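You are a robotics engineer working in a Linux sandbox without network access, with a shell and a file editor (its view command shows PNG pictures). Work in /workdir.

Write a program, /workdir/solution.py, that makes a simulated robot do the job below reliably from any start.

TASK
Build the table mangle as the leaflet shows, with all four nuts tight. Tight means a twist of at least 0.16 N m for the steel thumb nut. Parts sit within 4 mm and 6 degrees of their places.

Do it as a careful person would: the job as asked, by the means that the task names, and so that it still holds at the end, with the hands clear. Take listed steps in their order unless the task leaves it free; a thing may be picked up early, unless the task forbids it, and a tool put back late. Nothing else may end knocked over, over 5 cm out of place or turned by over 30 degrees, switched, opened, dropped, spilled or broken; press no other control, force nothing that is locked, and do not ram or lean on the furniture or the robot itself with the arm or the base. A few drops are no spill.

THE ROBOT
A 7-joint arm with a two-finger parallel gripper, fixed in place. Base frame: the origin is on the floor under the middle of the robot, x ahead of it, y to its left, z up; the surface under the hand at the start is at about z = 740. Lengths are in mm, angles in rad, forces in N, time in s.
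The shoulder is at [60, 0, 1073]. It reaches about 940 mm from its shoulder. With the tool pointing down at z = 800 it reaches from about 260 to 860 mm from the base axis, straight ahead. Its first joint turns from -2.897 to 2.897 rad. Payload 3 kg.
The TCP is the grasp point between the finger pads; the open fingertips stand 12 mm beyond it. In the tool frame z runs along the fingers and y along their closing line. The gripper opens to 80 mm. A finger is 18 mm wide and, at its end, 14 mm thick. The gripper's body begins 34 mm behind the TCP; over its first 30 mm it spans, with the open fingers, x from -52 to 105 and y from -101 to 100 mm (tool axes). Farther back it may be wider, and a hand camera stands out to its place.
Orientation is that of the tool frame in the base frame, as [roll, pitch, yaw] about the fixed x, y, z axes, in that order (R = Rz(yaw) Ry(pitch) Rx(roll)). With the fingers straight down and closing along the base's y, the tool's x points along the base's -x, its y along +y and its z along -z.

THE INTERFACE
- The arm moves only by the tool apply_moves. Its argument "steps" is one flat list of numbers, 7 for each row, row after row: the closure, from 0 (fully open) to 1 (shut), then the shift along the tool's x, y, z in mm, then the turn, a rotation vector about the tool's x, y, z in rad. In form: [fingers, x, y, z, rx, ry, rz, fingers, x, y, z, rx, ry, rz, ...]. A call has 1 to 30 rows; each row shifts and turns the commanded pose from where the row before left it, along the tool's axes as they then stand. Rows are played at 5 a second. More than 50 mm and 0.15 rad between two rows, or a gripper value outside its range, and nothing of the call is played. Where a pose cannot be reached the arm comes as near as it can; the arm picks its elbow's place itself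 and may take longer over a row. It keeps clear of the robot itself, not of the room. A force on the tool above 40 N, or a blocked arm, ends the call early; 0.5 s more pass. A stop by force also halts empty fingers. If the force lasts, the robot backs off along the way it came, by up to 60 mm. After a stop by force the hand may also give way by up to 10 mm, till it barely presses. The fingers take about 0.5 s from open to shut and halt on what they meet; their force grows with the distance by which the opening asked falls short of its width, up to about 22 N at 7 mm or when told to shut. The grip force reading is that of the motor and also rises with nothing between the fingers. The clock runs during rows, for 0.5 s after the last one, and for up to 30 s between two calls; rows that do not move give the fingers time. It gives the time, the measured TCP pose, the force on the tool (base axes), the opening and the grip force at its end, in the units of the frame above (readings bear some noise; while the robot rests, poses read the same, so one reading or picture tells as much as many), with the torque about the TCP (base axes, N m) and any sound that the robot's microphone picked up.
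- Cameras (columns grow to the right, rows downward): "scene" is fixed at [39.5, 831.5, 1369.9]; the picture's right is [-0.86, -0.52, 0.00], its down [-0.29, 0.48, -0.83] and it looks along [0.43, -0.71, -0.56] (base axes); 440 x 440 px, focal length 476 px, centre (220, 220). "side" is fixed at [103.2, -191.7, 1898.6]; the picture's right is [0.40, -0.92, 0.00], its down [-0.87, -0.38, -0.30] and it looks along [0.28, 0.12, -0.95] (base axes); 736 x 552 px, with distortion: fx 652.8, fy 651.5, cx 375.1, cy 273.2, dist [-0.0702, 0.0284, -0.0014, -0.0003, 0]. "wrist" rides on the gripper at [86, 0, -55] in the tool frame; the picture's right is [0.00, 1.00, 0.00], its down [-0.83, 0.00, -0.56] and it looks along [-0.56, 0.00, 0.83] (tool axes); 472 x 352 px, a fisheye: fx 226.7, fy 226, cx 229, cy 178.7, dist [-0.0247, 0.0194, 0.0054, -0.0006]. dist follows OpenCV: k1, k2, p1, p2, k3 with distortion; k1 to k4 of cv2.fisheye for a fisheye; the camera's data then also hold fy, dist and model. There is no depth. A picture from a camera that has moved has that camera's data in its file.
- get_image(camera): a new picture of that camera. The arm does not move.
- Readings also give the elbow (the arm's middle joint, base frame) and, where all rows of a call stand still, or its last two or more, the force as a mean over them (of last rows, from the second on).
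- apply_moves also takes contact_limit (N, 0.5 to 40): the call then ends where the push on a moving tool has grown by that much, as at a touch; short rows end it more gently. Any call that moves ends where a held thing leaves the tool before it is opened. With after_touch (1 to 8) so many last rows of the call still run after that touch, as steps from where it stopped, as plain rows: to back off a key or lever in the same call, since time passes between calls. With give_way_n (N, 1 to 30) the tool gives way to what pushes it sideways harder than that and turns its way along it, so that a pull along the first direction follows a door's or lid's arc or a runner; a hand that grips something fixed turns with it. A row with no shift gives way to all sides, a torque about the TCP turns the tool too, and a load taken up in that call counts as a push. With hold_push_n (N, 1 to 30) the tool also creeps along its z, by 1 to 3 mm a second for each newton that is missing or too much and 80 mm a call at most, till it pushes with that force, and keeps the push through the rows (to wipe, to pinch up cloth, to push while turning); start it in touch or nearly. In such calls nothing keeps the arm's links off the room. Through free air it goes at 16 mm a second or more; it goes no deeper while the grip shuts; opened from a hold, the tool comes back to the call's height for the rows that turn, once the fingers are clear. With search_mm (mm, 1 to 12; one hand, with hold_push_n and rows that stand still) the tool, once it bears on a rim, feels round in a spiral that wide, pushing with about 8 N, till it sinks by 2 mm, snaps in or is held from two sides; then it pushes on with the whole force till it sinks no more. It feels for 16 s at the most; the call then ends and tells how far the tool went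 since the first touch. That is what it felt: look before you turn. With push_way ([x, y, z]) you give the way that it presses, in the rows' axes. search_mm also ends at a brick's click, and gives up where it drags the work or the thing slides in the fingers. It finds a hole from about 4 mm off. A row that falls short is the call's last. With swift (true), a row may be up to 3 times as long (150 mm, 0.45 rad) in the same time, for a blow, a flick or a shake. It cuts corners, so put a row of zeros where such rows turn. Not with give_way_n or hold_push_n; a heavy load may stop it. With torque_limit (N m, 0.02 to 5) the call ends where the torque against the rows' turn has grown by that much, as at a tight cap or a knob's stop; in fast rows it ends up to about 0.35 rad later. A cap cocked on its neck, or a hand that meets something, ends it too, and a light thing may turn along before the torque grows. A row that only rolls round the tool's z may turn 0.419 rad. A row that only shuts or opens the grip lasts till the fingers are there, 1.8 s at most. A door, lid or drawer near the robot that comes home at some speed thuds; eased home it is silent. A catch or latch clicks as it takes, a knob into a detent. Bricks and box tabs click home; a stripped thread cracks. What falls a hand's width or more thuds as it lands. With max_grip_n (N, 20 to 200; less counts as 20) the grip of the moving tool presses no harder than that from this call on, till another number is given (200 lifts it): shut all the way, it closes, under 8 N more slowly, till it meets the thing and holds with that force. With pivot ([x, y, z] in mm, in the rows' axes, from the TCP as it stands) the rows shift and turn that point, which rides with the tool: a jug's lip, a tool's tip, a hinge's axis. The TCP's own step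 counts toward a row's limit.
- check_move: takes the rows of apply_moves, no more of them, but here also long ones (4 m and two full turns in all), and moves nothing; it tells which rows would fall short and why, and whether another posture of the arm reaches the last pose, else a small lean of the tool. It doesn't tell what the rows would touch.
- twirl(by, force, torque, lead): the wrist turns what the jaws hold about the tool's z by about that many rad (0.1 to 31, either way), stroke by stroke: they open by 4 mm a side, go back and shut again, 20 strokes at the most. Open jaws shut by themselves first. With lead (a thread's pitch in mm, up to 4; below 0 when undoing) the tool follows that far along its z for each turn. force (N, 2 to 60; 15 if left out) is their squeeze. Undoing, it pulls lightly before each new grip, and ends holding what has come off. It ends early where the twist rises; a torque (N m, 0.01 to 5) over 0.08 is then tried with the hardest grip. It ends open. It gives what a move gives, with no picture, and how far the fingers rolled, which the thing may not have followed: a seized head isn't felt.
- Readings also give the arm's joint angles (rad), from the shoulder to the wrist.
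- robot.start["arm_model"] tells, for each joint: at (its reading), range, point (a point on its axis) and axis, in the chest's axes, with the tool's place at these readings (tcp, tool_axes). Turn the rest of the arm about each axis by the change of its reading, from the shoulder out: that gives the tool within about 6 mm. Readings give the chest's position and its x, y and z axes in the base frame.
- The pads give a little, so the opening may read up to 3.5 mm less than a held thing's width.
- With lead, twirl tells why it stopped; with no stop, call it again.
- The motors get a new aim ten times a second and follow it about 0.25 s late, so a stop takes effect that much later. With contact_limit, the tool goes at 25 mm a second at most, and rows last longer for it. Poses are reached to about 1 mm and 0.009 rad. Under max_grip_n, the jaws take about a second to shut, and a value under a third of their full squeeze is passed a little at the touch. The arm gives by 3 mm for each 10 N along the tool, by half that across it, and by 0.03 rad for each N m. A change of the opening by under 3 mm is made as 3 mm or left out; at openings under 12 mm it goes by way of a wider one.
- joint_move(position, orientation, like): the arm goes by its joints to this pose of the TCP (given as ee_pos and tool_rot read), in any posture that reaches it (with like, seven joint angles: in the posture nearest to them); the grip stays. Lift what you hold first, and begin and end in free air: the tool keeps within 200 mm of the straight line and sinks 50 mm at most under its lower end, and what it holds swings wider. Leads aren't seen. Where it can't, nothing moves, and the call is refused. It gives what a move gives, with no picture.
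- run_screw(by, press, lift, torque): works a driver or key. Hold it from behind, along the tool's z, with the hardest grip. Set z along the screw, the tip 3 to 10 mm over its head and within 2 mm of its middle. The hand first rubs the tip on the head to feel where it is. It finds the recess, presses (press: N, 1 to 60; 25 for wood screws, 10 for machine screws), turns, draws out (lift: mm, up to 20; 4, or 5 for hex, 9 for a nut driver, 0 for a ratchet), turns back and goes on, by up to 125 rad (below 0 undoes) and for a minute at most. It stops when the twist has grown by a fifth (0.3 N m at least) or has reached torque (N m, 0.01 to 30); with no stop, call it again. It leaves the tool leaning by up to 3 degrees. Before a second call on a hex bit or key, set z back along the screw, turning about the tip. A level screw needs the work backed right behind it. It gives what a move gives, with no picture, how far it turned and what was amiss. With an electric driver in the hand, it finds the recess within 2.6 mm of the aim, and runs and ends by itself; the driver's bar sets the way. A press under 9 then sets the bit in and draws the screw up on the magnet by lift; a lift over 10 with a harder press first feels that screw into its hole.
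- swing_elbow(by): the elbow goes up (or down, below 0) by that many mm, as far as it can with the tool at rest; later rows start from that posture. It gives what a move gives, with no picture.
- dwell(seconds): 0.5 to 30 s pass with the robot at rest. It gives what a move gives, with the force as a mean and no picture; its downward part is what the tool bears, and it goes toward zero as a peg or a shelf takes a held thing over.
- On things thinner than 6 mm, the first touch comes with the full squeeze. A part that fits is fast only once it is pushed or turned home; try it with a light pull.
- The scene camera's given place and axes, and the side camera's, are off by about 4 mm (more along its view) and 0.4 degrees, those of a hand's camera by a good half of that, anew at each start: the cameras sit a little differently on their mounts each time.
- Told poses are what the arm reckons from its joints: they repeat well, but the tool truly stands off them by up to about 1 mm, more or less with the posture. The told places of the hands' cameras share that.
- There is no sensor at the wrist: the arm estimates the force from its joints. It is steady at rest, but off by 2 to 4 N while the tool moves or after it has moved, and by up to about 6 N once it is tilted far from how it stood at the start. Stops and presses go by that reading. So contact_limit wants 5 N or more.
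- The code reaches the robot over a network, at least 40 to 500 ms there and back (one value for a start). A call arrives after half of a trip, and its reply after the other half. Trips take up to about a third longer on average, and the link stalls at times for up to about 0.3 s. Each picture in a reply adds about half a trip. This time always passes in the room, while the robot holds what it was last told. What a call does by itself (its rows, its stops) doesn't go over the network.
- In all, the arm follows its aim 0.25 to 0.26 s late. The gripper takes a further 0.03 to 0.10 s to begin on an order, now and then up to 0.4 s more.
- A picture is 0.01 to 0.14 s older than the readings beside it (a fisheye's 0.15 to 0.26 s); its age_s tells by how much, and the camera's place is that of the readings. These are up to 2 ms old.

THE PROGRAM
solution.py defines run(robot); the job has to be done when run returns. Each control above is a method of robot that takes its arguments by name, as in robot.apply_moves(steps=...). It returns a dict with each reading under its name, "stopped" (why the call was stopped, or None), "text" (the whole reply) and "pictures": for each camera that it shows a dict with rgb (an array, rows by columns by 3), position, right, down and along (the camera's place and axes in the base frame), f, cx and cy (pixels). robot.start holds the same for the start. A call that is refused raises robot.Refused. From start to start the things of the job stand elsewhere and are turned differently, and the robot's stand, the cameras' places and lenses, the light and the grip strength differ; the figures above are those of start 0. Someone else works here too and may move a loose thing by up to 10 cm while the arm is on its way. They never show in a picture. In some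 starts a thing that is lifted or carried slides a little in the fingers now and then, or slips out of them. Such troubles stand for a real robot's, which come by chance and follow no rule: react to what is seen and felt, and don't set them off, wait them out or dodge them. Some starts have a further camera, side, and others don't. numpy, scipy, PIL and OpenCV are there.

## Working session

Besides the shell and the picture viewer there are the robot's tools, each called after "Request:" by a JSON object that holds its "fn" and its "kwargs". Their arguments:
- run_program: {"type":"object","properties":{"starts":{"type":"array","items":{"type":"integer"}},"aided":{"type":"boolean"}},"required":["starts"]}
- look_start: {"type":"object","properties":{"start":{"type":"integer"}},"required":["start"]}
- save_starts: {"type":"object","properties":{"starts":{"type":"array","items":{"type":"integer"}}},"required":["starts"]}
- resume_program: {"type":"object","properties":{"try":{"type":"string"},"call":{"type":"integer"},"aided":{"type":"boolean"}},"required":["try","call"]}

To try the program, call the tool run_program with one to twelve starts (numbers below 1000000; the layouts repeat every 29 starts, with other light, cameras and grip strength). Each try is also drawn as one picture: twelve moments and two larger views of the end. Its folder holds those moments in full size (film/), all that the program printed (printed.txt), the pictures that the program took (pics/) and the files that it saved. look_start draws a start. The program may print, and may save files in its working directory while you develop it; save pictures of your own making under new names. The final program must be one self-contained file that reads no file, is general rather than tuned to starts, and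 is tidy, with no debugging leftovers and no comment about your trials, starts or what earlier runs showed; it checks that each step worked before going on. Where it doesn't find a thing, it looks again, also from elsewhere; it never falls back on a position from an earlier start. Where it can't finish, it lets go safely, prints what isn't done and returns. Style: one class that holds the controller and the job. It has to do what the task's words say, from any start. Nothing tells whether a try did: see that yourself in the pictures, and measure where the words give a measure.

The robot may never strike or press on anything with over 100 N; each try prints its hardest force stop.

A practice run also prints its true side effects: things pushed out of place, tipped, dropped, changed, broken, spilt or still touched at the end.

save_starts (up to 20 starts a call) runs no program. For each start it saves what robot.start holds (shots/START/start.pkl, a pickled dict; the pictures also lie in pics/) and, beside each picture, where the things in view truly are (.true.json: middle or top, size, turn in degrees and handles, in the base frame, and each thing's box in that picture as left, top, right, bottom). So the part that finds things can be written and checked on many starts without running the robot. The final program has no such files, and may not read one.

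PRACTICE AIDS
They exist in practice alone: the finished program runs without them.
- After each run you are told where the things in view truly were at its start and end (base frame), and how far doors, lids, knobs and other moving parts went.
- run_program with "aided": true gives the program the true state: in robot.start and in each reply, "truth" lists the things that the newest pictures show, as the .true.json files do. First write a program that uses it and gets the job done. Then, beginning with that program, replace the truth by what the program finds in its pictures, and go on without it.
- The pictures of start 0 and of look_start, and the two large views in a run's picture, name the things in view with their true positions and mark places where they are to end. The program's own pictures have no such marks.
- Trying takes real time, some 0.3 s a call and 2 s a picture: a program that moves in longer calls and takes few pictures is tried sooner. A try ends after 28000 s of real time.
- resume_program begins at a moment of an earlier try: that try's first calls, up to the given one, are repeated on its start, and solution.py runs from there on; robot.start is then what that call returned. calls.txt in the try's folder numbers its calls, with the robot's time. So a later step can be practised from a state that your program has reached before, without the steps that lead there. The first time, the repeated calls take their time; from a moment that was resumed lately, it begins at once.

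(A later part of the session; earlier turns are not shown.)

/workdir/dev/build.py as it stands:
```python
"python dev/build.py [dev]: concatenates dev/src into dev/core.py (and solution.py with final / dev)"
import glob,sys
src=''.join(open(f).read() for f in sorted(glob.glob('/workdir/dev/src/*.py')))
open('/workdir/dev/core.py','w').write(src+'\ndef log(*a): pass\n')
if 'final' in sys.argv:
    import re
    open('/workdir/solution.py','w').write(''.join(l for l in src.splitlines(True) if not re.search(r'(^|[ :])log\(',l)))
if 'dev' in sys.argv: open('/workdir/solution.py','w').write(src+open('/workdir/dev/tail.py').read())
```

```bash
cd /workdir; sed -n 285,462p dev/src/g_job.py
```

```text
        result = refine(thing.kind, thing.pose, [view], others, thing.tumbled)
        log('hover', '%.2f %.2f' % (result.merit, result.score), result.pose[:3, 3] - thing.pose[:3, 3])
        if result.score < 0.4 or all(other is not thing for other in self.loose):
            self.forget(thing)
            raise Setback(f"the {thing.kind} is not where it was")
        tool = result.pose @ inv(thing.pose) @ grip.tool
        thing.pose = result.pose
        if gap_between(tool, grip.tool)[1] > 1:
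            self.failed.pop()
            raise Setback(f"the {thing.kind} lies another way round")
        room, spare = approach_room(tool[None], grip.opening, solids_of(others))
        if room[0] < 1 or spare[0] < 0:
            raise Setback(f"no room round the {thing.kind}")
        self.settle(backed(tool, 38))
        if not self.go(backed(tool, 5), 4, 12):
            raise Setback(f"the fingers met something at the {thing.kind}")
        self.go(tool, 1.5, 10)
        with suppress(Setback):  # the opening tells whether the grip holds
            self.open_to(0, max_grip_n=20 if thing.kind == "red buffer" else 200)
        if not -0.3 * grip.width < self.opening - grip.width < 2:
            self.open_to(grip.opening)
            raise Setback(f"the grip missed the {thing.kind}")
        self.failed.pop()
        in_hand = inv(self.tool) @ thing.pose
        in_hand[:3, 3] -= Y * (in_hand[1, 3] - (inv(tool) @ thing.pose)[1, 3])
        self.loose = [other for other in self.loose if other is not thing]
        self.held = Record(kind=thing.kind, pose=in_hand, width=self.opening, opening=grip.opening)
        self.go(backed(tool, 30), 8)
        self.check_hold()
        return True

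    def lose_hold(self):
        if self.held:
            self.lost.append((self.held.kind, self.tool[:3, 3]))
            self.held = None

    def check_hold(self):
        if self.held is None or abs(self.opening - self.held.width) > 4:
            self.lose_hold()
            raise Setback("the part slipped out")

    def measure_hold(self, view):
        """Finds from a view how the held part sits in the fingers. It may have slid, most likely downward."""
        self.check_hold()
        shape, start = SHAPES[self.held.kind], view.tool @ self.held.pose
        large = shape.form != "collar"  # one view does not tell how far off a small part is
        turn = 0.015 if shape.half[0] > 50 else 0.03 * large
        still, slid = (np.array((large * scale, 0.6, scale, 0.004, turn * scale, 0.004)) for scale in (0.7, 4))
        best = fit(shape, start, [view], still, view.tool[:3, :3])
        log('  hold %.2f n%d' % (best.score, best.count), (inv(view.tool) @ best.pose)[:3, 3] - self.held.pose[:3, 3], rotvec((inv(view.tool) @ best.pose)[:3, :3] @ self.held.pose[:3, :3].T) / DEG)
        deepest = FINGERTIP - 2.5 + shape.half[2] * (shape.form != "roller")
        for drop in np.arange(0, max(deepest - self.held.pose[2, 3], 1), 7):
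            result = fit(shape, shifted(start, -Z * drop), [view], slid, view.tool[:3, :3], search=16)
            log('  slid %.2f n%d' % (result.score, result.count), (inv(view.tool) @ result.pose)[:3, 3] - self.held.pose[:3, 3], rotvec((inv(view.tool) @ result.pose)[:3, :3] @ self.held.pose[:3, :3].T) / DEG)
            if result.score > best.score + 0.05 and (inv(view.tool) @ result.pose)[2, 3] < deepest:
                best = result
            if best.score > 0.55:
                break
        if best.score < 0.25:
            raise Setback(f"the {self.held.kind} sits badly in the fingers")
        self.held.pose = inv(view.tool) @ best.pose

    def solids_before(self, kind):
        """All that will stand on the table when the last part of this kind is due."""
        last = max(i for i, seat in enumerate(STEPS) if seat.kind == kind)
        return solids_of(self.fixed + [Record(kind=seat.kind, pose=self.base @ seat.pose) for seat in STEPS[:last]])

    def places(self, kind, in_hand, opening, near, most_turns, but=None):
        """Poses in which a held part can be laid down on a free stretch of table, the nearest first."""
        shape, obstacles = SHAPES[kind], self.obstacles(but)
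        spots = moved(self.base, list(itertools.product(range(-210, 240, 20), range(-540, 560, 20), [0])))[:, :2]
        spots = spots[np.arctan2(spots[:, 1], spots[:, 0] - SHOULDER[0]) < MAST_BEARING]
        spots = spots[np.argsort(np.linalg.norm(spots - near[:2], axis=1))]
        later = joined([obstacles, self.solids_before(kind)])
        for lay in ways_to_lay(shape, in_hand)[:2]:
            if lay.turns <= most_turns:
                yield from free_places(shape, lay, in_hand, opening, spots, self.outline, obstacles, later)

    def lay_aside(self, near):
        """Lays the held part down near a point, where it is easy to take up again."""
        kind, shape = self.held.kind, SHAPES[self.held.kind]
        for T in itertools.islice(self.places(kind, self.held.pose, self.held.opening, near, 2), 0, 45, 3):
            tool = T @ inv(self.held.pose)
            if self.travel(shifted(tool, Z * 25)) and self.in_reach(line(self.aim, tool, 5)):
                break
        else:
            raise Setback(f"no place to lay the {kind}")
        log('LAY', kind, (inv(self.base) @ T)[:3, 3], T[2, :3])
        self.settle(shifted(tool, Z * 12))
        self.go(tool, 1.5, 10)
        self.check_hold()
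        self.let_go()
        if abs(T[2, 2]) > 0.995 and shape.form != "roller":
            level = pose((*T[:2, 3], 0), rot(Z * heading(T))) @ shape.rests[0]
            self.add_loose(kind, level if T[2, 2] > 0 else level @ TURNED_OVER)
        else:  # it may tip or roll
            self.lost.append((kind, T[:3, 3]))
        self.go(backed(tool, HOVER), 10)

    def let_go(self, gap=None):
        opening = self.held.opening if gap is None else 2 * SHAPES[self.held.kind].half[1] + 2 * gap
        self.held = None
        self.open_to(opening)

    def move_aside(self, thing, by=0):
        """Turns a loose part nearer upright, or else moves it to a better place. Returns False if no grip serves."""
        shape = SHAPES[thing.kind]
        options = [(grip, ways_to_lay(shape, inv(grip.tool) @ thing.pose)) for grip in self.grips(thing, other_grips)]
        options = sorted([(grip, lays[0]) for grip, lays in options if lays], key=lambda pair: pair[0].cost + pair[1].cost)
        for turns in range(turns_to_upright(shape, thing.pose) + 1):
            placeless = 0
            for grip in [grip for grip, lay in options if lay.turns == turns][:80]:
                places = self.places(thing.kind, inv(grip.tool) @ thing.pose, grip.opening, thing.pose[:3, 3], turns, thing)
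                if next(places, None) is None:
                    placeless += 1
                elif self.take(thing, grip):
                    self.lay_aside(thing.pose[:3, 3] + by)
                    self.find_lost()
                    return True
                if placeless > 4:
                    break
        return False

    def clear_the_way(self):
        """Moves loose parts away from the base if the growing mangle would shut them in."""
        for thing in [thing for thing in self.loose if not thing.checked]:
            shape, later = SHAPES[thing.kind], self.solids_before(thing.kind)
            if usable_grips(building_grips(shape, thing.pose), later, 5):
                thing.checked = True
            elif any(other is thing for other in self.loose):
                grips = usable_grips(other_grips(shape, thing.pose), later, 5)
                thing.checked = any(grip.cost < 7 for grip in grips)
                log('CLEAR', thing.kind, len(grips), thing.checked)
                if not thing.checked and not self.move_aside(thing) and not grips and self.make_room(thing):
                    self.move_aside(thing)

    def make_room(self, thing):
        """Moves a loose part away that hinders the grip on this one. Returns whether it did."""
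        shape, others = SHAPES[thing.kind], [other for other in self.loose if other is not thing]
        grips = usable_grips(building_grips(shape, thing.pose) + other_grips(shape, thing.pose), solids_of(self.fixed))
        hindering = [[other for other in others if approach_room(grip.tool[None], grip.opening, solids_of([other]))[0][0] < 3]
                     for grip in grips[:12]]
        return any(self.move_aside(other, 100 * unit(other.pose[:3, 3] - thing.pose[:3, 3]))
                   for other in min(filter(None, hindering), key=len, default=[]))

    def fetch(self, kind):
        """Takes up a part of this kind with a grip that is fit for building."""
        for _ in range(6):
            self.find_lost()
            self.survey([kind], lambda kind: any(thing.kind == kind for thing in self.loose))
            things = [thing for thing in self.loose if thing.kind == kind]
            if not things:
                raise Setback(f"no {kind} was found")
            options = [(thing, grip) for thing in things for grip in self.grips(thing, building_grips)]
            if any(self.take(*option) for option in sorted(options, key=lambda option: option[1].cost)):
                return
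            if not (any(map(self.move_aside, things)) or any(map(self.make_room, things))):
                break
        for thing in things:
            self.forget(thing)
        self.failed = []
        raise Setback(f"the {kind} cannot be taken up")

    # ------------------------------------------------------------ building

    def aim_at(self, seat, height):
        """Brings the held part this high over its seat and looks. Returns the tool's pose for the part on its seat."""
        shape = SHAPES[self.held.kind]
        self.held.pose = righted(shape, self.held.pose, -Z)
        place = inv(self.base) @ seat_for(shape, self.base @ seat.pose, self.held.pose)
        goal = shifted(self.base @ place @ inv(self.held.pose), Z * height)
        if gap_between(self.aim, goal)[0] > 15 and not self.travel(goal):
            raise Setback(f"no way to the base with the {seat.kind}")
        view = self.look()
        self.measure_hold(view)
        others = solids_of(self.fixed[1:] + [Record(kind=seat.kind, pose=view.tool @ self.held.pose)])
        result = fit(SHAPES["base"], self.base, [view], (0.7, 0.7, 0.3, 0, 0, 0.002), others=others)
        log('  base %.2f n%d' % (result.score, result.count), (result.pose @ place)[:3, 3] - (self.base @ place)[:3, 3])
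```

```bash
cd /workdir; cat dev/src/d_detect.py
```

```text
# ---------------------------------------------------------------- finding things

REAL = 0.8  # the least merit of a part that counts as seen


def tints(rgb):
    """Red and blue against green, and the brightness, all as logarithms."""
    r, g, b = np.moveaxis(np.log(rgb + 6), -1, 0)
    return np.stack([r - g, b - g, g], -1)


def is_green(view):
    red, blue, _ = np.moveaxis(tints(view.rgb), -1, 0)
    return (red + blue < -0.42) & (red < -0.2) & (blue < -0.08)


def search_patch(views, masks, size, lay, seeds):
    """Finds a rectangle that the masks show. It is laid by `lay` at an (x, y, heading) near one of the seeds."""
    grid = np.array(list(itertools.product(np.linspace(-1, 1, 9), repeat=2)))
    inner, border = grid * (np.array(size) / 2 - 8), grid[np.abs(grid).max(1) == 1] * (np.array(size) / 2 + 12)
    points = moved(lay, np.pad(np.r_[inner, border], ((0, 0), (0, 1))))
    sign = np.r_[np.full(len(inner), 1 / len(inner)), np.full(len(border), -0.7 / len(border))]
    draws = np.random.default_rng(0)
    for width in (40, 20, 10, 5, 2):
        world = points @ np.swapaxes(rot(np.outer(seeds[:, 2], Z)), 1, 2) + (seeds * (1, 1, 0))[:, None]
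        pixels = [project(view, world) for view in views]
        merit = sum(sample(mask.astype(np.float32), p) * in_frame(view, p) for view, mask, p in zip(views, masks, pixels)) @ sign
        best = seeds[np.argsort(-merit)[:12]]
        seeds = np.r_[best, np.repeat(best, 40, 0) + draws.normal(0, width, (40 * len(best), 3)) * (1, 1, 0.005)]
    return pose((*best[0, :2], TABLE), rot(Z * best[0, 2])), merit.max()


def find_base(views):
    """Roughly where the green base stands, its pegs toward the robot, or None."""
    masks, draws = [is_green(view) for view in views], np.random.default_rng(0)
    points = np.concatenate([on_level(view, np.argwhere(mask)[:, ::-1], TABLE + PLATE) for view, mask in zip(views, masks)])
    points = points[np.abs(np.linalg.norm((points - SHOULDER)[:, :2], axis=1) - 550) < 350]
    if len(points) < 100:
        return None
    seeds = np.c_[draws.choice(points, 2000)[:, :2], draws.uniform(0, np.pi, 2000)]
    T, merit = search_patch(views, masks, (124, 300), pose((0, 0, TABLE + PLATE)), seeds)
    T = T @ HALF_TURNS[int(T[:3, 0] @ (T[:3, 3] - SHOULDER) < 0)]
    return T @ pose((14, 0, 0)) if merit > 0.4 else None


def fit_mount(base, mount, views):
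    """Fits the base and the camera's mount together, from several starts lest the fit catch on wrong edges."""
    best, draws = Record(pose=base, mount=mount, score=-1), np.random.default_rng(0)
    for scatter in (0, 0, 3, 3, 3, 3, 3, 3, 3, 3):
        noise = draws.normal(0, scatter, (2, 3))
        result = fit(SHAPES["base"], shifted(best.pose, noise[0] * (1, 1, 0)), views, (3, 3, 0.5, 0, 0, 0.01), search=6,
                     mount=best.mount @ pose(noise[1]))
        if result.score > best.score + 0.01:
            best = result
    return best


def find_leaflet(views, base):
    """The pose of the leaflet, which stands behind the base, or None."""
    draws = np.random.default_rng(0)
    points = moved(base, draws.uniform((80, -400, 0), (400, 400, 0), (1500, 3)))
    seeds = np.c_[points[:, :2], heading(base) + draws.uniform(-0.6, 0.6, 1500)]
    lay = pose((0, 0, TABLE), LEAFLET_LEAN) @ pose((LEAFLET[0] / 2, 0, 0))
    T, _ = search_patch(views, [view.colours["paper"] for view in views], LEAFLET, lay, seeds)
    result = fit(SHAPES["leaflet"], T, views, (10, 10, 0, 0, 0, 0.03), search=12)
    return result if result.score > 0.4 else None


def covered(view, solids, grow):
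    """The pixels whose rays meet any of the solids."""
    height, width = view.rgb.shape[:2]
    eye, ways = view.pose[:3, 3], view.fan @ view.pose[:3, :3].T
    distance = np.linalg.norm(solids.centre - eye, axis=1)
    cone = np.arcsin(np.minimum((np.linalg.norm(solids.half, axis=1) + 2 * grow) / distance, 1))
    mask = (ways @ unit(solids.centre - eye).T > np.where(cone < 1.5, np.cos(cone), -1)).any(2)
    mask[mask] = hidden(solids, eye, eye + 2000 * ways[mask], grow)
    return cv2.resize(mask.astype(np.uint8), (width, height), interpolation=cv2.INTER_NEAREST) > 0


def sort_colours(view, base):
    """Adds to the view a mask for each colour, judged against the table top round each pixel."""
    height, width = view.rgb.shape[:2]
    grid = np.stack(np.meshgrid(np.arange(width), np.arange(height)), -1)
    view.fan = rays(view, grid[::2, ::2] + 0.5) @ view.pose[:3, :3]
    view.open = in_frame(view, grid, 1) & (view.hand is None or ~covered(view, view.hand, 1.5))
    ground = moved(inv(base), on_level(view, grid, TABLE))
    tint = tints(view.rgb)
    greyish = view.open & (np.abs(tint[..., :2] - (-0.1, 0.02)) < (0.16, 0.17)).all(2) & (tint[..., 2] > 4)
    near = greyish & (np.abs(ground[..., :2]) < (230, 600)).all(2)
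    usual = np.median(tint[near if near.sum() > 500 else view.open], 0)
    table, clipped = usual, view.rgb[..., 1] > 240
    for size in (20, 8):
        like = (view.open & ~clipped & (np.abs(tint - table) < (0.06, 0.08, 0.45)).all(2)).astype(np.float32)[..., None]
        sums = cv2.GaussianBlur(np.concatenate([tint * like, like], 2)[::4, ::4], (0, 0), size / 2)
        sums = cv2.resize(sums, (width, height))
        table = (sums[..., :3] + 0.02 * table) / (sums[..., 3:] + 0.02)
    red, blue, light = np.moveaxis(tint - table, -1, 0)
    warm = red - blue
    view.dazzled = clipped | (view.rgb[..., 1] > 220) & (light > 0.1)
    view.colours = {name: mask & view.open for name, mask in {
        "table": (np.abs(red) < 0.07) & (np.abs(blue) < 0.1) & (light > -0.6) & (light < 0.2),
        "red": (red > 0.45) & (blue > -0.45),
        "blue": (blue - red > 0.4) & (blue > 0.15),
        "green": (red + blue < -0.35) & (red < -0.17) & (blue < -0.08),
        "yellow": (blue < -0.34) & (red > 0.08) & (red < 0.62),
        "black": (light < -0.72) & (red > -0.13) & (red < 0.3) & (np.abs(blue) < 0.25),
        "cream": (warm > 0.15) & (blue > -0.45) & (red > 0.02) & (red < 0.3) & (light > -0.55),
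        "paper": (red > 0.02) & (red < 0.3) & (blue > -0.3) & (light > 0.1),
    }.items()}
    view.colours["wood"] = view.colours["yellow"] | view.colours["cream"]
    shadow = (light < 0) & (warm < 0.03) & (blue < 0.25) & (red > -0.2)
    view.colours["steel"] = view.open & ~shadow & ~np.any([view.colours[c] for c in ("table", "red", "blue", "green", "yellow")], 0)
    top = cv2.morphologyEx(view.colours["table"].astype(np.uint8), cv2.MORPH_OPEN, np.ones((9, 9)))
    if top.any():
        cv2.fillConvexPoly(top, cv2.convexHull(cv2.findNonZero(top)), 1)
    view.over_table, view.shades = (top > 0) | (np.abs(ground[..., :2]) < (130, 200)).all(2), {}
    return view


def solids_of(things):
    return joined([solids_at(SHAPES[thing.kind].solids, thing.pose) for thing in things])


def evidence(view, colour, known):
    """+1 where the view shows the colour and no known thing accounts for it, -1 where it shows open ground, else 0.

    Glare hides a colour, but hints at a pale one."""
    shown, blank = view.colours[colour], ~view.open
    for thing in known:
        key = thing.kind, thing.pose.tobytes()
        if key not in view.shades:
            view.shades[key] = covered(view, solids_of([thing]), 6 if thing.kind == "leaflet" else 2)
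        alike = thing.kind in ("leaflet", "crank roller") or thing.kind != "base" and colour in (
            SHAPES[thing.kind].colour, "steel", "cream", "black", "wood", "yellow")
        blank = blank | view.shades[key] & (alike | ~shown)
    hint = 0.3 * (colour in ("cream", "steel", "wood", "yellow"))
    return np.select([blank, shown, view.dazzled], [0, 1, hint], -1).astype(np.float32)


def outline_match(shape, poses, views, images, margin=3.0):
    """For each pose: how well its outline bounds the evidence, from -2 to 1, and how many whole views that rests on."""
    total, sighted = np.zeros((2, len(poses)))
    body = shape.body @ np.swapaxes(poses[:, :3, :3], 1, 2) + poses[:, None, :3, 3]
    margin = max(margin, 7 * (shape.form == "pan"))
    if shape is SHAPES["thumb nut"]:  # only what faces up differs from the table that it mirrors
        body[..., 2] = np.maximum(body[..., 2], (poses[:, 2, 3] + np.outer(poses[:, 2, 2], shape.body[:, 2]).max(1))[:, None])
    for view, image in zip(views, images):
        which = np.flatnonzero(np.linalg.norm((project(view, poses[:, :3, 3]) - view.centre) / view.focal, axis=1) < 1.15)
        if not len(which):
            continue
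        corners = body[which] - view.pose[:3, 3]
        sight = unit(corners.mean(1))
        right = unit(np.cross(view.pose[:3, 1], sight))
        flat = corners @ np.stack([right, np.cross(sight, right), sight], -1)
        outermost = np.argmax(flat[..., :2] / np.maximum(flat[..., 2:], 1) @ ring(12)[:, :2].T, axis=1)
        polygon = np.take_along_axis(corners, outermost[..., None], 1)
        side = np.roll(polygon, -1, 1) - polygon
        out = np.cross(side, sight[:, None])
        length = np.linalg.norm(out, axis=2)[..., None]
        points = (polygon + view.pose[:3, 3])[:, :, None] + side[:, :, None] * np.array([[0.17], [0.5], [0.83]])
        inner, outer = (project(view, points + depth * unit(out)[:, :, None]) for depth in (-margin, margin))
        inner, outer = (sample(image, p) * in_frame(view, p, 0) for p in (inner, outer))
        share = length / (3 * length.sum(1, keepdims=True) + 1e-9)
        total[which] += (share * (inner - np.maximum(outer, 0))).sum((1, 2))
        sighted[which] += (share * np.abs(inner)).sum((1, 2))
    return total / (sighted + 0.15), sighted


def laid(rest, steps):
    """A resting pose shifted and turned by each of the steps."""
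    poses = np.tile(rest, (len(steps), 1, 1))
    poses[:, :3, :3] = rot(steps[:, 3:] * Z) @ rot(steps[:, 3:] * (1, 1, 0)) @ rest[:3, :3]
    poses[:, :3, 3] += steps[:, :3]
    return poses


def ranked(shape, rest, steps, views, images, coarseness):
    """The steps in the order of how well they lay the shape on the evidence."""
    match, sighted = outline_match(shape, laid(rest, steps), views, images, 3 + coarseness * 0.55 * (shape.half[1] - 3))
    return steps[np.argsort(-match * (1 - 0.5 / (1 + sighted)))]


def guess_pose(shape, rest, views, images, spot, tumbled):
    """The pose near a spot whose outline best bounds the evidence. A tumbled part may lie higher up and aslant."""
    draws, (length, width, _) = np.random.default_rng(0), shape.half
    spread = np.array([0.2 * length + 2, 0.3 * width + 2, 8 * tumbled, 0.3 * tumbled, 0.3 * tumbled, 0.6 * width / length])
    steps = np.tile(spot + (0, 0, 12 * tumbled, 0, 0, 0), (600 if tumbled else 160, 1))
    steps[::2, 5] = draws.uniform(0, 2 * np.pi, len(steps) // 2)
    for coarseness in np.geomspace(1.2, 0.15, 9 if tumbled else 6):
        noise = draws.normal(0, coarseness, steps.shape) * spread
        noise[:, :3] = np.einsum("nij,nj->ni", rot(steps[:, 3:] * Z), noise[:, :3])
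        best = ranked(shape, rest, np.r_[steps[::10], steps + noise], views, images, min(coarseness, 1))[:8]
        steps = np.repeat(best, 30 if tumbled else 10, 0)
    return laid(rest, best)[0]


def likely_spots(shape, views, images):
    """Distinct places on the table, with headings, where the evidence suggests the shape; the likeliest first."""
    draws, seeds = np.random.default_rng(0), []
    for view, image in zip(views, images):
        fresh = cv2.erode(((image > 0) & view.over_table).astype(np.uint8), np.ones((2, 2)))
        _, labels, stats, _ = cv2.connectedComponentsWithStats(fresh)
        for label in np.flatnonzero(stats[1:, cv2.CC_STAT_AREA] >= 8) + 1:
            points = on_level(view, draws.choice(np.argwhere(labels == label), 100)[:, ::-1], shape.rests[0][2, 3])
            distance = np.median(np.linalg.norm(points - view.pose[:3, 3], axis=1))
            area = stats[label, cv2.CC_STAT_AREA] * (distance / view.focal[0]) ** 2
            if distance < 650 and area > 0.4 * shape.half[0] * shape.half[1]:
                x, y = np.linalg.eigh(np.cov(points[:, :2].T))[1][:, 1]
                turns = np.arctan2(y, x) + draws.normal(0, 1, 100) * np.resize((0.1, 2), 100)
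                slide = draws.uniform(-1, 1, 100) * (shape.half[0] - shape.half[1]) * np.resize((0.2, 0.8, 0.8), 100)
                points = np.where(np.resize((True, False, False), (100, 1)), points.mean(0), points)
                seeds += list(np.c_[points[:, :2] + slide[:, None] * np.c_[np.cos(turns), np.sin(turns)], np.zeros((100, 3)), turns])
    spots = ranked(shape, shape.rests[0], draws.permutation(seeds)[:4000], views, images, 1) if seeds else []
    while len(spots):
        yield spots[0]
        spots = spots[np.linalg.norm(spots[:, :2] - spots[0, :2], axis=1) > 0.4 * shape.half[0] + 12]


def best_views(shape, T, views, others, count=4):
    """The views that show most of a shape, and show it largest."""
    worth = [visible_edges(shape, T, view, others).weight.sum() / np.linalg.norm(view.pose[:3, 3] - T[:3, 3]) for view in views]
    return [views[i] for i in np.argsort(worth)[::-1][:count] if worth[i] > 0]


def refine(kind, T, views, known, tumbled=False):
    """Fits a loose part's edges near T. The result's merit is near 1 for a real part and lower for a false one."""
    shape, others = SHAPES[kind], solids_of(known)
    lean = 0.06 if tumbled else 0.01 * (shape.form == "roller")
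    spread = (3, 3, 2 if lean else 0.5, lean, lean, 2.5 / shape.half[0])
    chosen = best_views(shape, T, views, others)
    mirroring = shape.colour == "steel" and abs(T[2, 2]) < 0.5  # its upright faces pass for table, so its outline misleads
    starts = [T @ turn @ pose(X * off) for turn in [pose(), *shape.lookalikes] for off in (0, -4, 4)] if mirroring else [T]
    if shape.form == "pan":  # it shows mirror images of its rim
        starts += [T @ pose(off) for off in 3 * ring(4)]
    result = max((fit(shape, start, chosen, spread, others=others, search=5) for start in starts), key=lambda one: one.score)
    fits = [result] + [fit(shape, result.pose @ turn, chosen, spread, others=others) for turn in shape.lookalikes]
    if shape.form == "collar":  # the fit of a nut the wrong way up may have strayed
        fits += [fit(shape, start @ turn, chosen, spread, others=others, search=5)
                 for turn in shape.lookalikes for start in (T, result.pose)]
    result = max(fits, key=lambda one: one.count * (one.score - 0.35) + (5 if shape.form == "collar" else 2) * (one is result))
    match = outline_match(shape, result.pose[None], views, [evidence(view, shape.colour, known) for view in views])[0][0]
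    core = moved(result.pose, np.r_[[0 * Z], 0.6 * shape.hull])
    buried = inside(solids_of([thing for thing in known if thing.kind != "drip pan"]), core).any()
    result.merit = result.score * result.count / (result.count + 15) + 0.5 * match - buried
    if mirroring and result.score > 0.55 and result.count > 75 and match > -0.2 and not buried:
        result.merit = max(result.merit, REAL + 0.05 * result.score)
    result.tumbled = tumbled
    return result


def identify(kind, spot, views, known, images, tumbled):
    """The best fit of a part near a spot among the ways it may lie, or None. A tie goes to the upright one."""
    shape, fits = SHAPES[kind], []
    for rest in shape.rests:
        T = guess_pose(shape, rest, views, images, spot, tumbled)
        if outline_match(shape, T[None], views, images)[0][0] > (0.1 if shape.colour == "steel" else 0.3):
            fits += [refine(kind, pose(T[:3, 3], rot(Z * turn) @ T[:3, :3]), views, known, tumbled)
                     for turn in (0, np.pi)[:1 + (kind == "crank roller")]]
    return max(fits, key=lambda result: result.merit + 0.08 * (result.pose[2, 2] > 0.9), default=None)


def find_part(kind, views, known, tumbled=False):
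    """The likeliest part of this kind that the views show besides the known things, the base first among them, or None."""
    images = [evidence(view, SHAPES[kind].colour, known) for view in views]
    best, base = Record(merit=REAL, pose=None), solids_of(known[:1])
    spots = (spot for spot in likely_spots(SHAPES[kind], views, images)
             if tumbled or not inside(base, np.array([[*spot[:2], TABLE + PLATE / 2]]))[0])
    for spot in itertools.islice(spots, 8):
        result = identify(kind, spot, views, known, images, tumbled)
        if result is not None and result.merit > best.merit:
            best = result
        if best.merit > REAL + 0.25:
            break
    return None if best.pose is None else best
```

```bash
cd /workdir; cat dev/src/f_grips.py; cat dev/src/b_models.py
```

```text
# ---------------------------------------------------------------- grips

HOVER = 60.0  # the hand comes in straight along its fingers from this far
SKIM = 1.6  # the fingertips stay this far over what a part lies on
LEANS = (0, 15, -15, 27, -27, 37, -37, 46, -46, 60, -60)
TURNED_OVER = pose(R=rot(X * np.pi))
HALF_TURNS = [pose(), pose(R=rot(Z * np.pi))]


def backed(T, by):
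    return T @ pose((0, 0, -by))


def righted(shape, T, up=Z):
    """The same part at the same place, its frame chosen as upright as its symmetry allows."""
    if shape.form == "roller":
        y = unit(np.cross(up, T[:3, 0]))
        return pose(T[:3, 3], np.c_[T[:3, 0], y, np.cross(T[:3, 0], y)])
    return T @ TURNED_OVER if shape.either_way_up and T[:3, 2] @ up < 0 else T


def building_grips(shape, T):
    """The grips with which a part lying at T can be built in."""
    if T[2, 2] < 0.97:
        return []
    turns = [(half, 0) for half in HALF_TURNS]
    if shape.form == "collar":
        turns = [(pose(R=rot(Z * angle)), 0) for angle in np.arange(0, 360, 7.5) * DEG]
    elif shape.form == "roller":
        turns = [(half @ pose(R=rot(X * roll * DEG)), abs(roll) / 8) for half in HALF_TURNS for roll in (0, -12, 12, -24, 24)]
    elif shape.half[0] > 50:
        turns = [(half @ pose(X * along), along / 8) for half in HALF_TURNS for along in (0, 18, 36)]
    return [Record(tool=T @ turn @ pose(shape.grip, pointing_down(0)), width=2 * shape.half[1], cost=cost)
            for turn, cost in turns]


def closing_lines(shape, T):
    """The directions across which the fingers can take a part, with its widths there."""
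    axes = T[:3, :3].T
    if shape.form == "roller":
        return [(rot(axes[0] * roll * DEG) @ axes[1], 2 * shape.half[1]) for roll in (0, -20, 20)]
    if shape.form == "collar":
        across = [axes.T @ out for out in ring(48)[:24]] if abs(axes[2, 2]) > 0.9 else [unit(np.cross(Z, axes[2]))]
        lines = [(way, 2 * shape.half[0]) for way in across] + [(axes[2], 2 * shape.half[2])]
    else:
        lines = [(way, 2 * half) for way, half in zip(axes, shape.half) if half < 39]
    return [(way, width) for way, width in lines if abs(way[2]) < 0.6]


def other_grips(shape, T):
    """Grips that only serve to move a part: leaning ones, off-centre ones, shallow ones and those by the ends."""
    hull = moved(T, shape.hull) - T[:3, 3]
    floor, grips = max(0, headroom(shape.solids, T[None])[0]) * (shape.form != "roller"), []
    for (way, width), side in itertools.product(closing_lines(shape, T), SIDES):
        y = side * way
        x = unit(np.cross(Z, y))
        up, length = np.cross(y, x), np.abs(T[:3, :3].T @ x) @ shape.half
        top = 0 if shape.form == "roller" else np.max(hull @ up)
        stances = list(itertools.product(LEANS, (0, 0.35, -0.35, 0.65, -0.65) if length > 30 else (0,)))
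        if shape is SHAPES["thumb nut"]:  # the very tips of the fingers reach a little farther
            stances += [(lean, 0.6 * np.sin(-lean * DEG)) for lean in LEANS if abs(lean) > 30]
        for lean, along in stances:
            tool = pose(T[:3, 3] + along * length * x + max(top - 14, 0) * up, np.c_[x, y, -up] @ rot(Y * lean * DEG))
            tips = headroom(fingers(round(width)), tool[None])[0]
            rises = [max(0, floor + SKIM - tips, SKIM - headroom(hand(80), tool[None])[0])]
            highest = T[2, 3] - TABLE + top * up[2] - 7 - tips
            if shape.form == "bar" and (abs(along) > 0.5 or width > 70) and highest > rises[0] + 4:
                rises.append(highest)
            cost = abs(lean) / 10 + abs(along) * length / 15 + 3 * (width > 70) + 8 * abs(y[2])
            grips += [Record(tool=shifted(tool, Z * rise), width=width, cost=cost + rise / 5)
                      for rise in rises if rise <= max(highest, 0) + 1e-6]
    return grips


def approach_room(tools, opening, obstacles):
    """For each tool pose, the least room and the least spare reach on the straight way in."""
    poses = np.concatenate([backed(tools, by) for by in (2.5, 15, 30, 45, HOVER)])
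    spare = spare_reach(poses).reshape(5, -1).min(0)
    return room_at(poses, hand(opening), obstacles).reshape(5, -1).min(0), spare


def usable_grips(grips, obstacles, least_room=2.5):
    """Those grips that the arm can get to, each with the opening to come in with; the best first."""
    usable = []
    for width in {grip.width for grip in grips}:
        left = [grip for grip in grips if grip.width == width]
        for gap in (7, 3.5):
            opening = round(min(width + 2 * gap, 80))
            room, spare = approach_room(np.array([grip.tool for grip in left]), opening, obstacles) if left else ([], [])
            for grip, r, s in zip(left, room, spare):
                if r >= least_room and s > 4:
                    cost = grip.cost + 0.6 * max(0, 9 - r) + 0.15 * max(0, 20 - s) + 0.4 * twist(grip.tool)[0] + (gap < 5)
                    usable.append(Record(**{**vars(grip), "cost": cost}, opening=opening))
            left = [grip for grip, r, s in zip(left, room, spare) if r < 8 and s > 4]
    return sorted(usable, key=lambda grip: grip.cost)


def turns_to_upright(shape, T):
    """How many quarter turns a part lying roughly like T is from upright."""
    up = righted(shape, T)[2, 2]
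    return 0 if up > 0.75 else 1 if up > -0.75 else 2


def on_table(shape, R):
    """The pose over the origin in which a part with this orientation touches the table."""
    T = pose(R=R)
    return shifted(T, -Z * headroom(shape.solids, T[None])[0])


def ways_to_lay(shape, in_hand):
    """Poses, above the origin, in which the hand can lay down a part that it holds; the best first.

    Each comes with the pose in which the part comes to rest, and with its cost. A part that cannot be turned far
    enough is let go aslant, to tip the rest of the way."""
    way, options = in_hand[1, :3], []
    if shape.form == "roller":
        in_hand = righted(shape, in_hand, -Z)
        ups = [Z]
    elif shape.form == "collar" and abs(way[2]) < 0.3:
        ups = [sign * axis for axis in (Z, unit(np.cross(Z, way))) for sign in SIDES]
    else:
        ups = [sign * axis for axis in np.eye(3) for sign in SIDES if abs(axis @ way) < 0.3]
    for up, short in itertools.product(ups, (0, 9, -9, 18, -18)):
        y = unit(in_hand[1, :3] - (in_hand[1, :3] @ up) * up)
        level = np.array([np.cross(y, up), y, up])
        T = on_table(shape, rot(Y * short * DEG) @ level)
        tool = T @ inv(in_hand)
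        lean = np.arccos(np.clip(-tool[2, 2], -1, 1)) / DEG
        if lean < 62 and (short == 0 or lean > 20 and shape.form != "roller"):
            fall = max(0, SKIM - 0.5 - headroom(hand(40), tool[None])[0])
            turns = turns_to_upright(shape, T)
            options += [Record(pose=shifted(T, Z * fall), rest=on_table(shape, level), turns=turns,
                               cost=100 * turns + abs(short) / 3 + fall + lean / 10)] * int(fall < 7)
    return sorted(options, key=lambda option: option.cost)


def onward_grips(shape, T):
    """The grips that bring a part lying at T a step nearer to being built in."""
    turns = turns_to_upright(shape, T)
    if not turns:
        return building_grips(shape, T)
    return [grip for grip in other_grips(shape, T) if any(lay.turns < turns for lay in ways_to_lay(shape, inv(grip.tool) @ T))]


def free_places(shape, lay, in_hand, opening, spots, outline, obstacles, later):
    """Poses at the spots, within an outline, where the hand can lay a part down and take it up again among `later` solids."""
    spins = np.array([pose(R=rot(Z * turn)) for turn in np.arange(0, 360, 30) * DEG])
    overhang = (shape.hull @ np.swapaxes((spins @ lay.pose)[:, :2, :3], 1, 2) @ outline[:, :2].T).max(1) + outline[:, 2]
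    onward = onward_grips(shape, lay.rest)
    margin = 22 if np.allclose(lay.pose[:3, :3], lay.rest[:3, :3]) else 30
    for spot in spots if onward else ():
        moves = pose((*spot, 0)) @ spins[(overhang + outline[:, :2] @ spot < 0).all(1)]
        moves = moves[clearance(shape.solids, moves @ lay.pose, obstacles) >= margin]
        if len(moves):
            tools = moves @ lay.pose @ inv(in_hand)
            room, spare = approach_room(tools, opening, obstacles)
            for i in np.argsort(twist(tools)):
                if room[i] > 8 and spare[i] > 30 and usable_grips(
                        [Record(**{**vars(grip), "tool": moves[i] @ grip.tool}) for grip in onward], later, 8):
                    yield moves[i] @ lay.pose


def seat_for(shape, seat, in_hand):
    """The part's pose on its seat, turned by its symmetry to suit the hand that holds it."""
    choices = [seat @ half for half in HALF_TURNS[:1 if shape is SHAPES["crank roller"] else 2]]
    if shape.form == "collar":
        choices = [seat @ half @ pose(R=rot(Z * heading(inv(in_hand))).T) for half in HALF_TURNS]
    return min(choices, key=lambda T: twist(T @ inv(in_hand))[0])


# ---------------------------------------------------------------- the kit and the hand
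# A part's frame has its origin in the middle, x along its length and z up as it is built in. The base's frame has
# its origin on the table amid the four rods, with the pegs on the -x side and the crank on the -y side.

ROD_X, ROD_Y, ROD_TOP = 26.0, 110.0, 165.0
ROD_LEDGE = 147.0  # where the thread ends and the rod grows thicker
PEG_X, PEG_Y, PEG_TOP = -55.0, 60.0, 75.0
PLATE = 12.0
SIDES = (1, -1)
RACK_HEIGHT = 44.0
NUT_PITCH, THREAD_LENGTH = 1.25, 9.5
NUT_TORQUES = (0.3, 0.3, 0.3, 0.26, 0.23)  # N m; less is asked for where the fingers slip before they get there
FINGERTIP = 12.4
LENS = pose((85.6, 0, -55.1), rot(Y * -34.25 * DEG) @ rot(Z * 90 * DEG))  # the hand's camera in the tool's frame
ROD_ROOM = 84.0  # the rods pass beside the palm till their tips are this far behind the TCP
LEAFLET, LEAFLET_LEAN = (297.0, 423.0), rot(Y * -61.6 * DEG)


def rests(*ways):
    """The poses in which a part may lie on the table, from their turns and heights."""
    return [pose((0, 0, TABLE + height), rot(np.multiply(turn, DEG))) for turn, height in ways]


def part(form, colour, half, solids, holes, lies, grip, either_way_up=True, lookalikes=()):
    """A part of the kit. `body` outlines its coloured bulk; `grip` is where the TCP holds it for building.

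    `lookalikes` are the turns about its length that leave its outline as it is, but not the part."""
    body = (RIMS[:, ::-1] if form == "roller" else CORNERS) * half
    if form == "collar":
        body = RIMS * solids[0].half + solids[0].centre
    elif form == "pan":  # its flanks and rim only mirror the table
        body = CORNERS[CORNERS[:, 2] > 0] * np.subtract(half, (2.5, 2.5, 0))
    return make_shape(solids, holes, 2.0 if form == "collar" else 3.0, form=form, colour=colour, half=np.array(half, float),
                      body=body, rests=rests(*lies), grip=np.array(grip, float), either_way_up=either_way_up,
                      lookalikes=[pose(R=rot(X * turn * DEG)) for turn in lookalikes])


def bar(colour, height, notch, grip):
    top = height / 2
    steps = [((-38, 38), top)]
    lies, lookalikes = [(0 * Z, top), (90 * X, 12)], ()
    if notch:
        steps = [((-6.5, 6.5), top - notch)]
        steps += [(side * np.array(span), z) for side in SIDES for span, z in (((6.5, 8.5), top - 2), ((8.5, 38), top))]
        lies, lookalikes = lies + [(90 * Y, 38)], (90, 180, 270) if top == 12 else (180,)
    solids = [box(span, (-12, 12), (-top, z)) for span, z in steps]
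    holes = [(x, 0, -top, top, 9.2) for x in (-ROD_X, ROD_X)]
    return part("bar", colour, (38, 12, top), solids, holes, lies, Z * (grip - top), not notch, lookalikes)


def collar(colour, diameter, height, hub, bore, grip):
    radius, top = diameter / 2, height / 2
    solids = [drum((0, 0, hub / 2), diameter, height - hub)] + [drum((0, 0, hub / 2 - top), 16.3, hub)] * (hub > 0)
    return part("collar", colour, (radius, radius, top), solids, [(0, 0, -top, top, bore)],
                [(0 * Z, top), (90 * X, radius)], Z * (grip - top), not hub, [180] * (hub > 0))


def board():
    holes = [(x, 0, -7, 7, 8.4) for x in (-PEG_Y, PEG_Y)]
    return part("board", "wood", (90, 24, 7), [box((-90, 90), (-24, 24), (-7, 7))], holes, [(0 * Z, 7)], 11.4 * Z)


def pan():
    """Of the pan, only the rim shows clear edges."""
    solids = [box((-84, 84), (-29, 29), (-9, 3), seen=False)]
    for side in SIDES:
        solids.append(box((-80, 80), (side * 28.1, side * 30), (6.75, 8.65), fillet=0.95))
        solids.append(box((side * 82.1, side * 85), (-25, 25), (6.25, 9.15), fillet=1.45))
    return part("pan", "steel", (85, 30, 9), solids, [], [(0 * Z, 9)], 9.5 * Z, False)


def roller(colour, on_table, *crank):
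    """Held a little off its middle, a roller shows one end to the hand's camera."""
    solids = [drum((0, 0, 0), 40.1, 185.8, X), drum((0, 0, 0), 34.4, 191.8, X), drum((0, 0, 0), 11.8, 255, X), *crank]
    return part("roller", colour, (95, 20, 20), solids, [], [(0 * Z, RACK_HEIGHT), on_table], (12, 0, -2))


def base_shape():
    solids = [box((-74.6, 49.6), (-149.3, 149.3), (0, PLATE + 0.5), fillet=3)]
    for y in SIDES:
        solids.append(box((-40, 40), (y * ROD_Y - 12, y * ROD_Y + 12), (0, 40), fillet=2))
        solids += [drum((x * ROD_X, y * ROD_Y, (40 + ROD_TOP) / 2), 7.4, ROD_TOP - 40) for x in SIDES]
        solids += [drum((PEG_X, y * PEG_Y, 37), 16, 50), drum((PEG_X, y * PEG_Y, PEG_TOP - 7), 8, 14)]
        solids += [box((x * 34 - 2, x * 34 + 2), (y * 43 - 10, y * 43 + 10), (PLATE, PLATE + 6), seen=False) for x in SIDES]
        solids.append(box((-11.5, 11.5), (y * 87, y * 98), (PLATE, PLATE + 6), seen=False))
    return make_shape(solids, spacing=5.0, form="fixture", colour="green")


def rack_shape():
    """The rollers' rack, in the frame of the crank roller lying in it."""
    solids = [box((-55, 55), (-152, 36), (-RACK_HEIGHT, 6 - RACK_HEIGHT))]
    solids += [box((x * 39, x * 53), (y - 31, y + 31), (-RACK_HEIGHT, -3), seen=False) for x in SIDES for y in (0, -110)]
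    return make_shape(solids, form="fixture", colour="wood")


def leaflet_shape():
    """The leaflet on its stand, from the middle of its foot."""
    sheet = box((0, LEAFLET[0]), (-LEAFLET[1] / 2, LEAFLET[1] / 2), (-2, 0), turn=LEAFLET_LEAN)
    sheet.centre = LEAFLET_LEAN @ sheet.centre
    return make_shape([sheet, box((100, 190), (-200, 200), (0, 170), seen=False)], spacing=10.0, form="fixture", colour="paper")


SHAPES = {
    "base": base_shape(),
    "rack": rack_shape(),
    "leaflet": leaflet_shape(),
    "crank roller": roller("cream", (-4.3 * Y, 27), drum((141, 0, 0), 75, 12, X), drum((159, 0, 0), 64, 26, X, seen=False)),
    "plain roller": roller("wood", (0 * Z, 20)),
    "feed board": board(),
    "drip pan": pan(),
    "pressure pad": bar("blue", 14, 0, 14),
    "brass bridge": bar("yellow", 10, 0, 14),
    "red buffer": collar("red", 19.6, 17.6, 0, 8.2, 16),
    "cream bearing": bar("cream", 40, 13, 26),
    "black bearing": bar("black", 24, 12, 18),
    "thumb nut": collar("steel", 25.7, 16, 5, 7.4, 14),
}


def seats(kind, height, xs=(0,), ys=(0,), turn=0):
    return [Record(kind=kind, pose=pose((x, y, height), rot(Z * turn * DEG))) for y in ys for x in xs]


RODS, ENDS = (-ROD_X, ROD_X), (ROD_Y, -ROD_Y)
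STEPS = [  # the leaflet's steps, with each part's place on the base
    *seats("black bearing", 52, ys=ENDS), *seats("drip pan", 21, turn=90), *seats("crank roller", 58, turn=-90),
    *seats("cream bearing", 85, ys=ENDS), *seats("plain roller", 98, turn=90), *seats("pressure pad", 112, ys=ENDS),
    *seats("red buffer", 128, RODS, ENDS), *seats("brass bridge", 142, ys=ENDS), *seats("thumb nut", 155, RODS, ENDS),
    *seats("feed board", 69, xs=(PEG_X,), turn=90)]


@lru_cache(maxsize=None)
def fingers(opening):
    """The two fingers in the tool's frame."""
    solids = []
    for side in SIDES:
        inner = opening / 2
        solids.append(box((-9, 9), (side * inner, side * (inner + 14)), (-12, FINGERTIP)))
        solids.append(box((-10.5, 10.5), (side * (inner + 6.5), side * (inner + 18.5)), (-27, 5), turn=rot(X * side * 20 * DEG)))
        solids.append(box((-10.5, 10.5), (side * inner, side * (inner + 26)), (-34, -22)))
    return bundle(solids)


PALM = bundle([box((-17, 17), (-104, 100), (-60, -34)), box((-20, 20), (-104, 104), (-125, -60))])
WRIST = bundle([box((-54, -29), (-16, 16), (-78, -42)), box((-44, 44), (-90, 60), (-160, -95)), drum((0, 0, -220), 92, 120),
                box((72, 108), (-14, 14), (-82, -45)), box((20, 80), (-10, 10), (-100, -66))])


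@lru_cache(maxsize=None)
def hand(opening):
    return joined([fingers(opening), PALM, WRIST])
```

```bash
cd /workdir; python dev/build.py dev
```

```text
(no output)
```

Request:
{"fn": "run_program", "kwargs": {"starts": [487,495]}}

```text
start 487: the program ran to its end; ended at 2092 s after 721 calls; force stops 0; side effects: none; picture: runs/047_start487/film.png
truly, at the start (base frame, mm): black bearing middle [834.0, -32.0, 752.0], turned 0.0 degrees; black bearing middle [771.0, 99.0, 752.0], turned -171.0 degrees; cream bearing middle [528.0, 320.0, 760.0], turned -158.0 degrees; cream bearing middle [709.0, 174.0, 760.0], turned -103.0 degrees; pressure pad middle [836.0, 226.0, 747.0], turned -20.0 degrees; pressure pad middle [745.0, 346.0, 747.0], turned -44.0 degrees; brass bridge middle [632.0, 425.0, 745.0], turned -51.0 degrees; brass bridge middle [586.0, 226.0, 745.0], turned -53.0 degrees; red buffer middle [601.0, -2.0, 749.0], turned -73.0 degrees; red buffer middle [630.0, 300.0, 749.0], turned -108.0 degrees; red buffer middle [608.0, 165.0, 749.0], turned 113.0 degrees; red buffer middle [466.0, 375.0, 749.0], turned 17.0 degrees; crank roller middle [706.0, -326.0, 784.0], turned -90.0 degrees; plain roller middle [684.0, -436.0, 784.0], turned -90.0 degrees; drip pan middle [534.0, 68.0, 749.0], turned -89.0 degrees; feed board middle [529.0, -149.0, 747.0], turned -102.0 degrees
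truly, at the end (base frame, mm): black bearing middle [694.0, 60.0, 792.0], turned -90.0 degrees; black bearing middle [694.0, -160.0, 792.0], turned 90.0 degrees; cream bearing middle [693.0, 61.0, 825.0], turned 90.0 degrees; cream bearing middle [695.0, -160.0, 825.0], turned 90.0 degrees; pressure pad middle [694.0, -160.0, 852.0], turned -90.0 degrees; pressure pad middle [694.0, 60.0, 852.0], turned -89.0 degrees; brass bridge middle [693.0, -160.0, 882.0], turned -90.0 degrees; brass bridge middle [693.0, 60.0, 882.0], turned -90.0 degrees; red buffer middle [668.0, -159.0, 868.0], turned 114.0 degrees; red buffer middle [668.0, 60.0, 868.0], turned -157.0 degrees; red buffer middle [719.0, -160.0, 868.0], turned 51.0 degrees; red buffer middle [720.0, 59.0, 868.0], turned -51.0 degrees; crank roller middle [694.0, -72.0, 798.0], turned -180.0 degrees; plain roller middle [695.0, -48.0, 838.0], turned 0.0 degrees; drip pan middle [693.0, -51.0, 761.0], turned -90.0 degrees; feed board middle [639.0, -50.0, 809.0], turned -90.0 degrees
calls | 721 | real 1830 cpu 128 | Done: all parts are on their seats and the four nuts are tight.

start 495: the program ran to its end; ended at 1488 s after 881 calls; force stops 0; side effects: none; picture: runs/047_start495/film.png
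truly, at the start (base frame, mm): black bearing middle [715.0, 325.0, 752.0], turned -113.0 degrees; black bearing middle [397.0, 429.0, 752.0], turned 148.0 degrees; cream bearing middle [751.0, 73.0, 760.0], turned 34.0 degrees; cream bearing middle [503.0, 386.0, 760.0], turned 113.0 degrees; pressure pad middle [591.0, 307.0, 747.0], turned 41.0 degrees; pressure pad middle [780.0, 417.0, 747.0], turned -120.0 degrees; brass bridge middle [461.0, 581.0, 745.0], turned 6.0 degrees; brass bridge middle [467.0, 504.0, 745.0], turned -102.0 degrees; red buffer middle [569.0, 468.0, 749.0], turned 173.0 degrees; red buffer middle [398.0, 560.0, 749.0], turned 22.0 degrees; red buffer middle [381.0, 307.0, 749.0], turned 23.0 degrees; red buffer middle [516.0, 256.0, 749.0], turned 162.0 degrees; crank roller middle [606.0, -226.0, 784.0], turned -90.0 degrees; plain roller middle [584.0, -336.0, 784.0], turned -90.0 degrees; drip pan middle [435.0, 187.0, 749.0], turned -73.0 degrees; feed board middle [406.0, -34.0, 747.0], turned 100.0 degrees
truly, at the end (base frame, mm): black bearing middle [672.0, -18.0, 752.0], turned 0.0 degrees; black bearing middle [594.0, 161.0, 792.0], turned 90.0 degrees; cream bearing middle [593.0, -60.0, 817.0], turned 90.0 degrees; cream bearing middle [593.0, 160.0, 825.0], turned 90.0 degrees; pressure pad middle [591.0, 307.0, 747.0], turned 41.0 degrees; pressure pad middle [744.0, 389.0, 747.0], turned -120.0 degrees; brass bridge middle [461.0, 581.0, 745.0], turned 6.0 degrees; brass bridge middle [467.0, 504.0, 745.0], turned -102.0 degrees; red buffer middle [569.0, 468.0, 749.0], turned 173.0 degrees; red buffer middle [398.0, 560.0, 749.0], turned 22.0 degrees; red buffer middle [381.0, 307.0, 749.0], turned 23.0 degrees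; red buffer middle [516.0, 256.0, 749.0], turned 162.0 degrees; crank roller middle [594.0, 28.0, 794.0], turned -179.0 degrees; plain roller middle [584.0, -336.0, 784.0], turned -90.0 degrees; drip pan middle [594.0, 50.0, 761.0], turned -90.0 degrees; feed board middle [406.0, -34.0, 747.0], turned 100.0 degrees
calls | 881 | real 1296 cpu 345 | Gave up: no cream bearing was found. | Not built in: cream bearing, plain roller, pressure pad, pressure pad, red buffer, red buffer, red buffer, red
```

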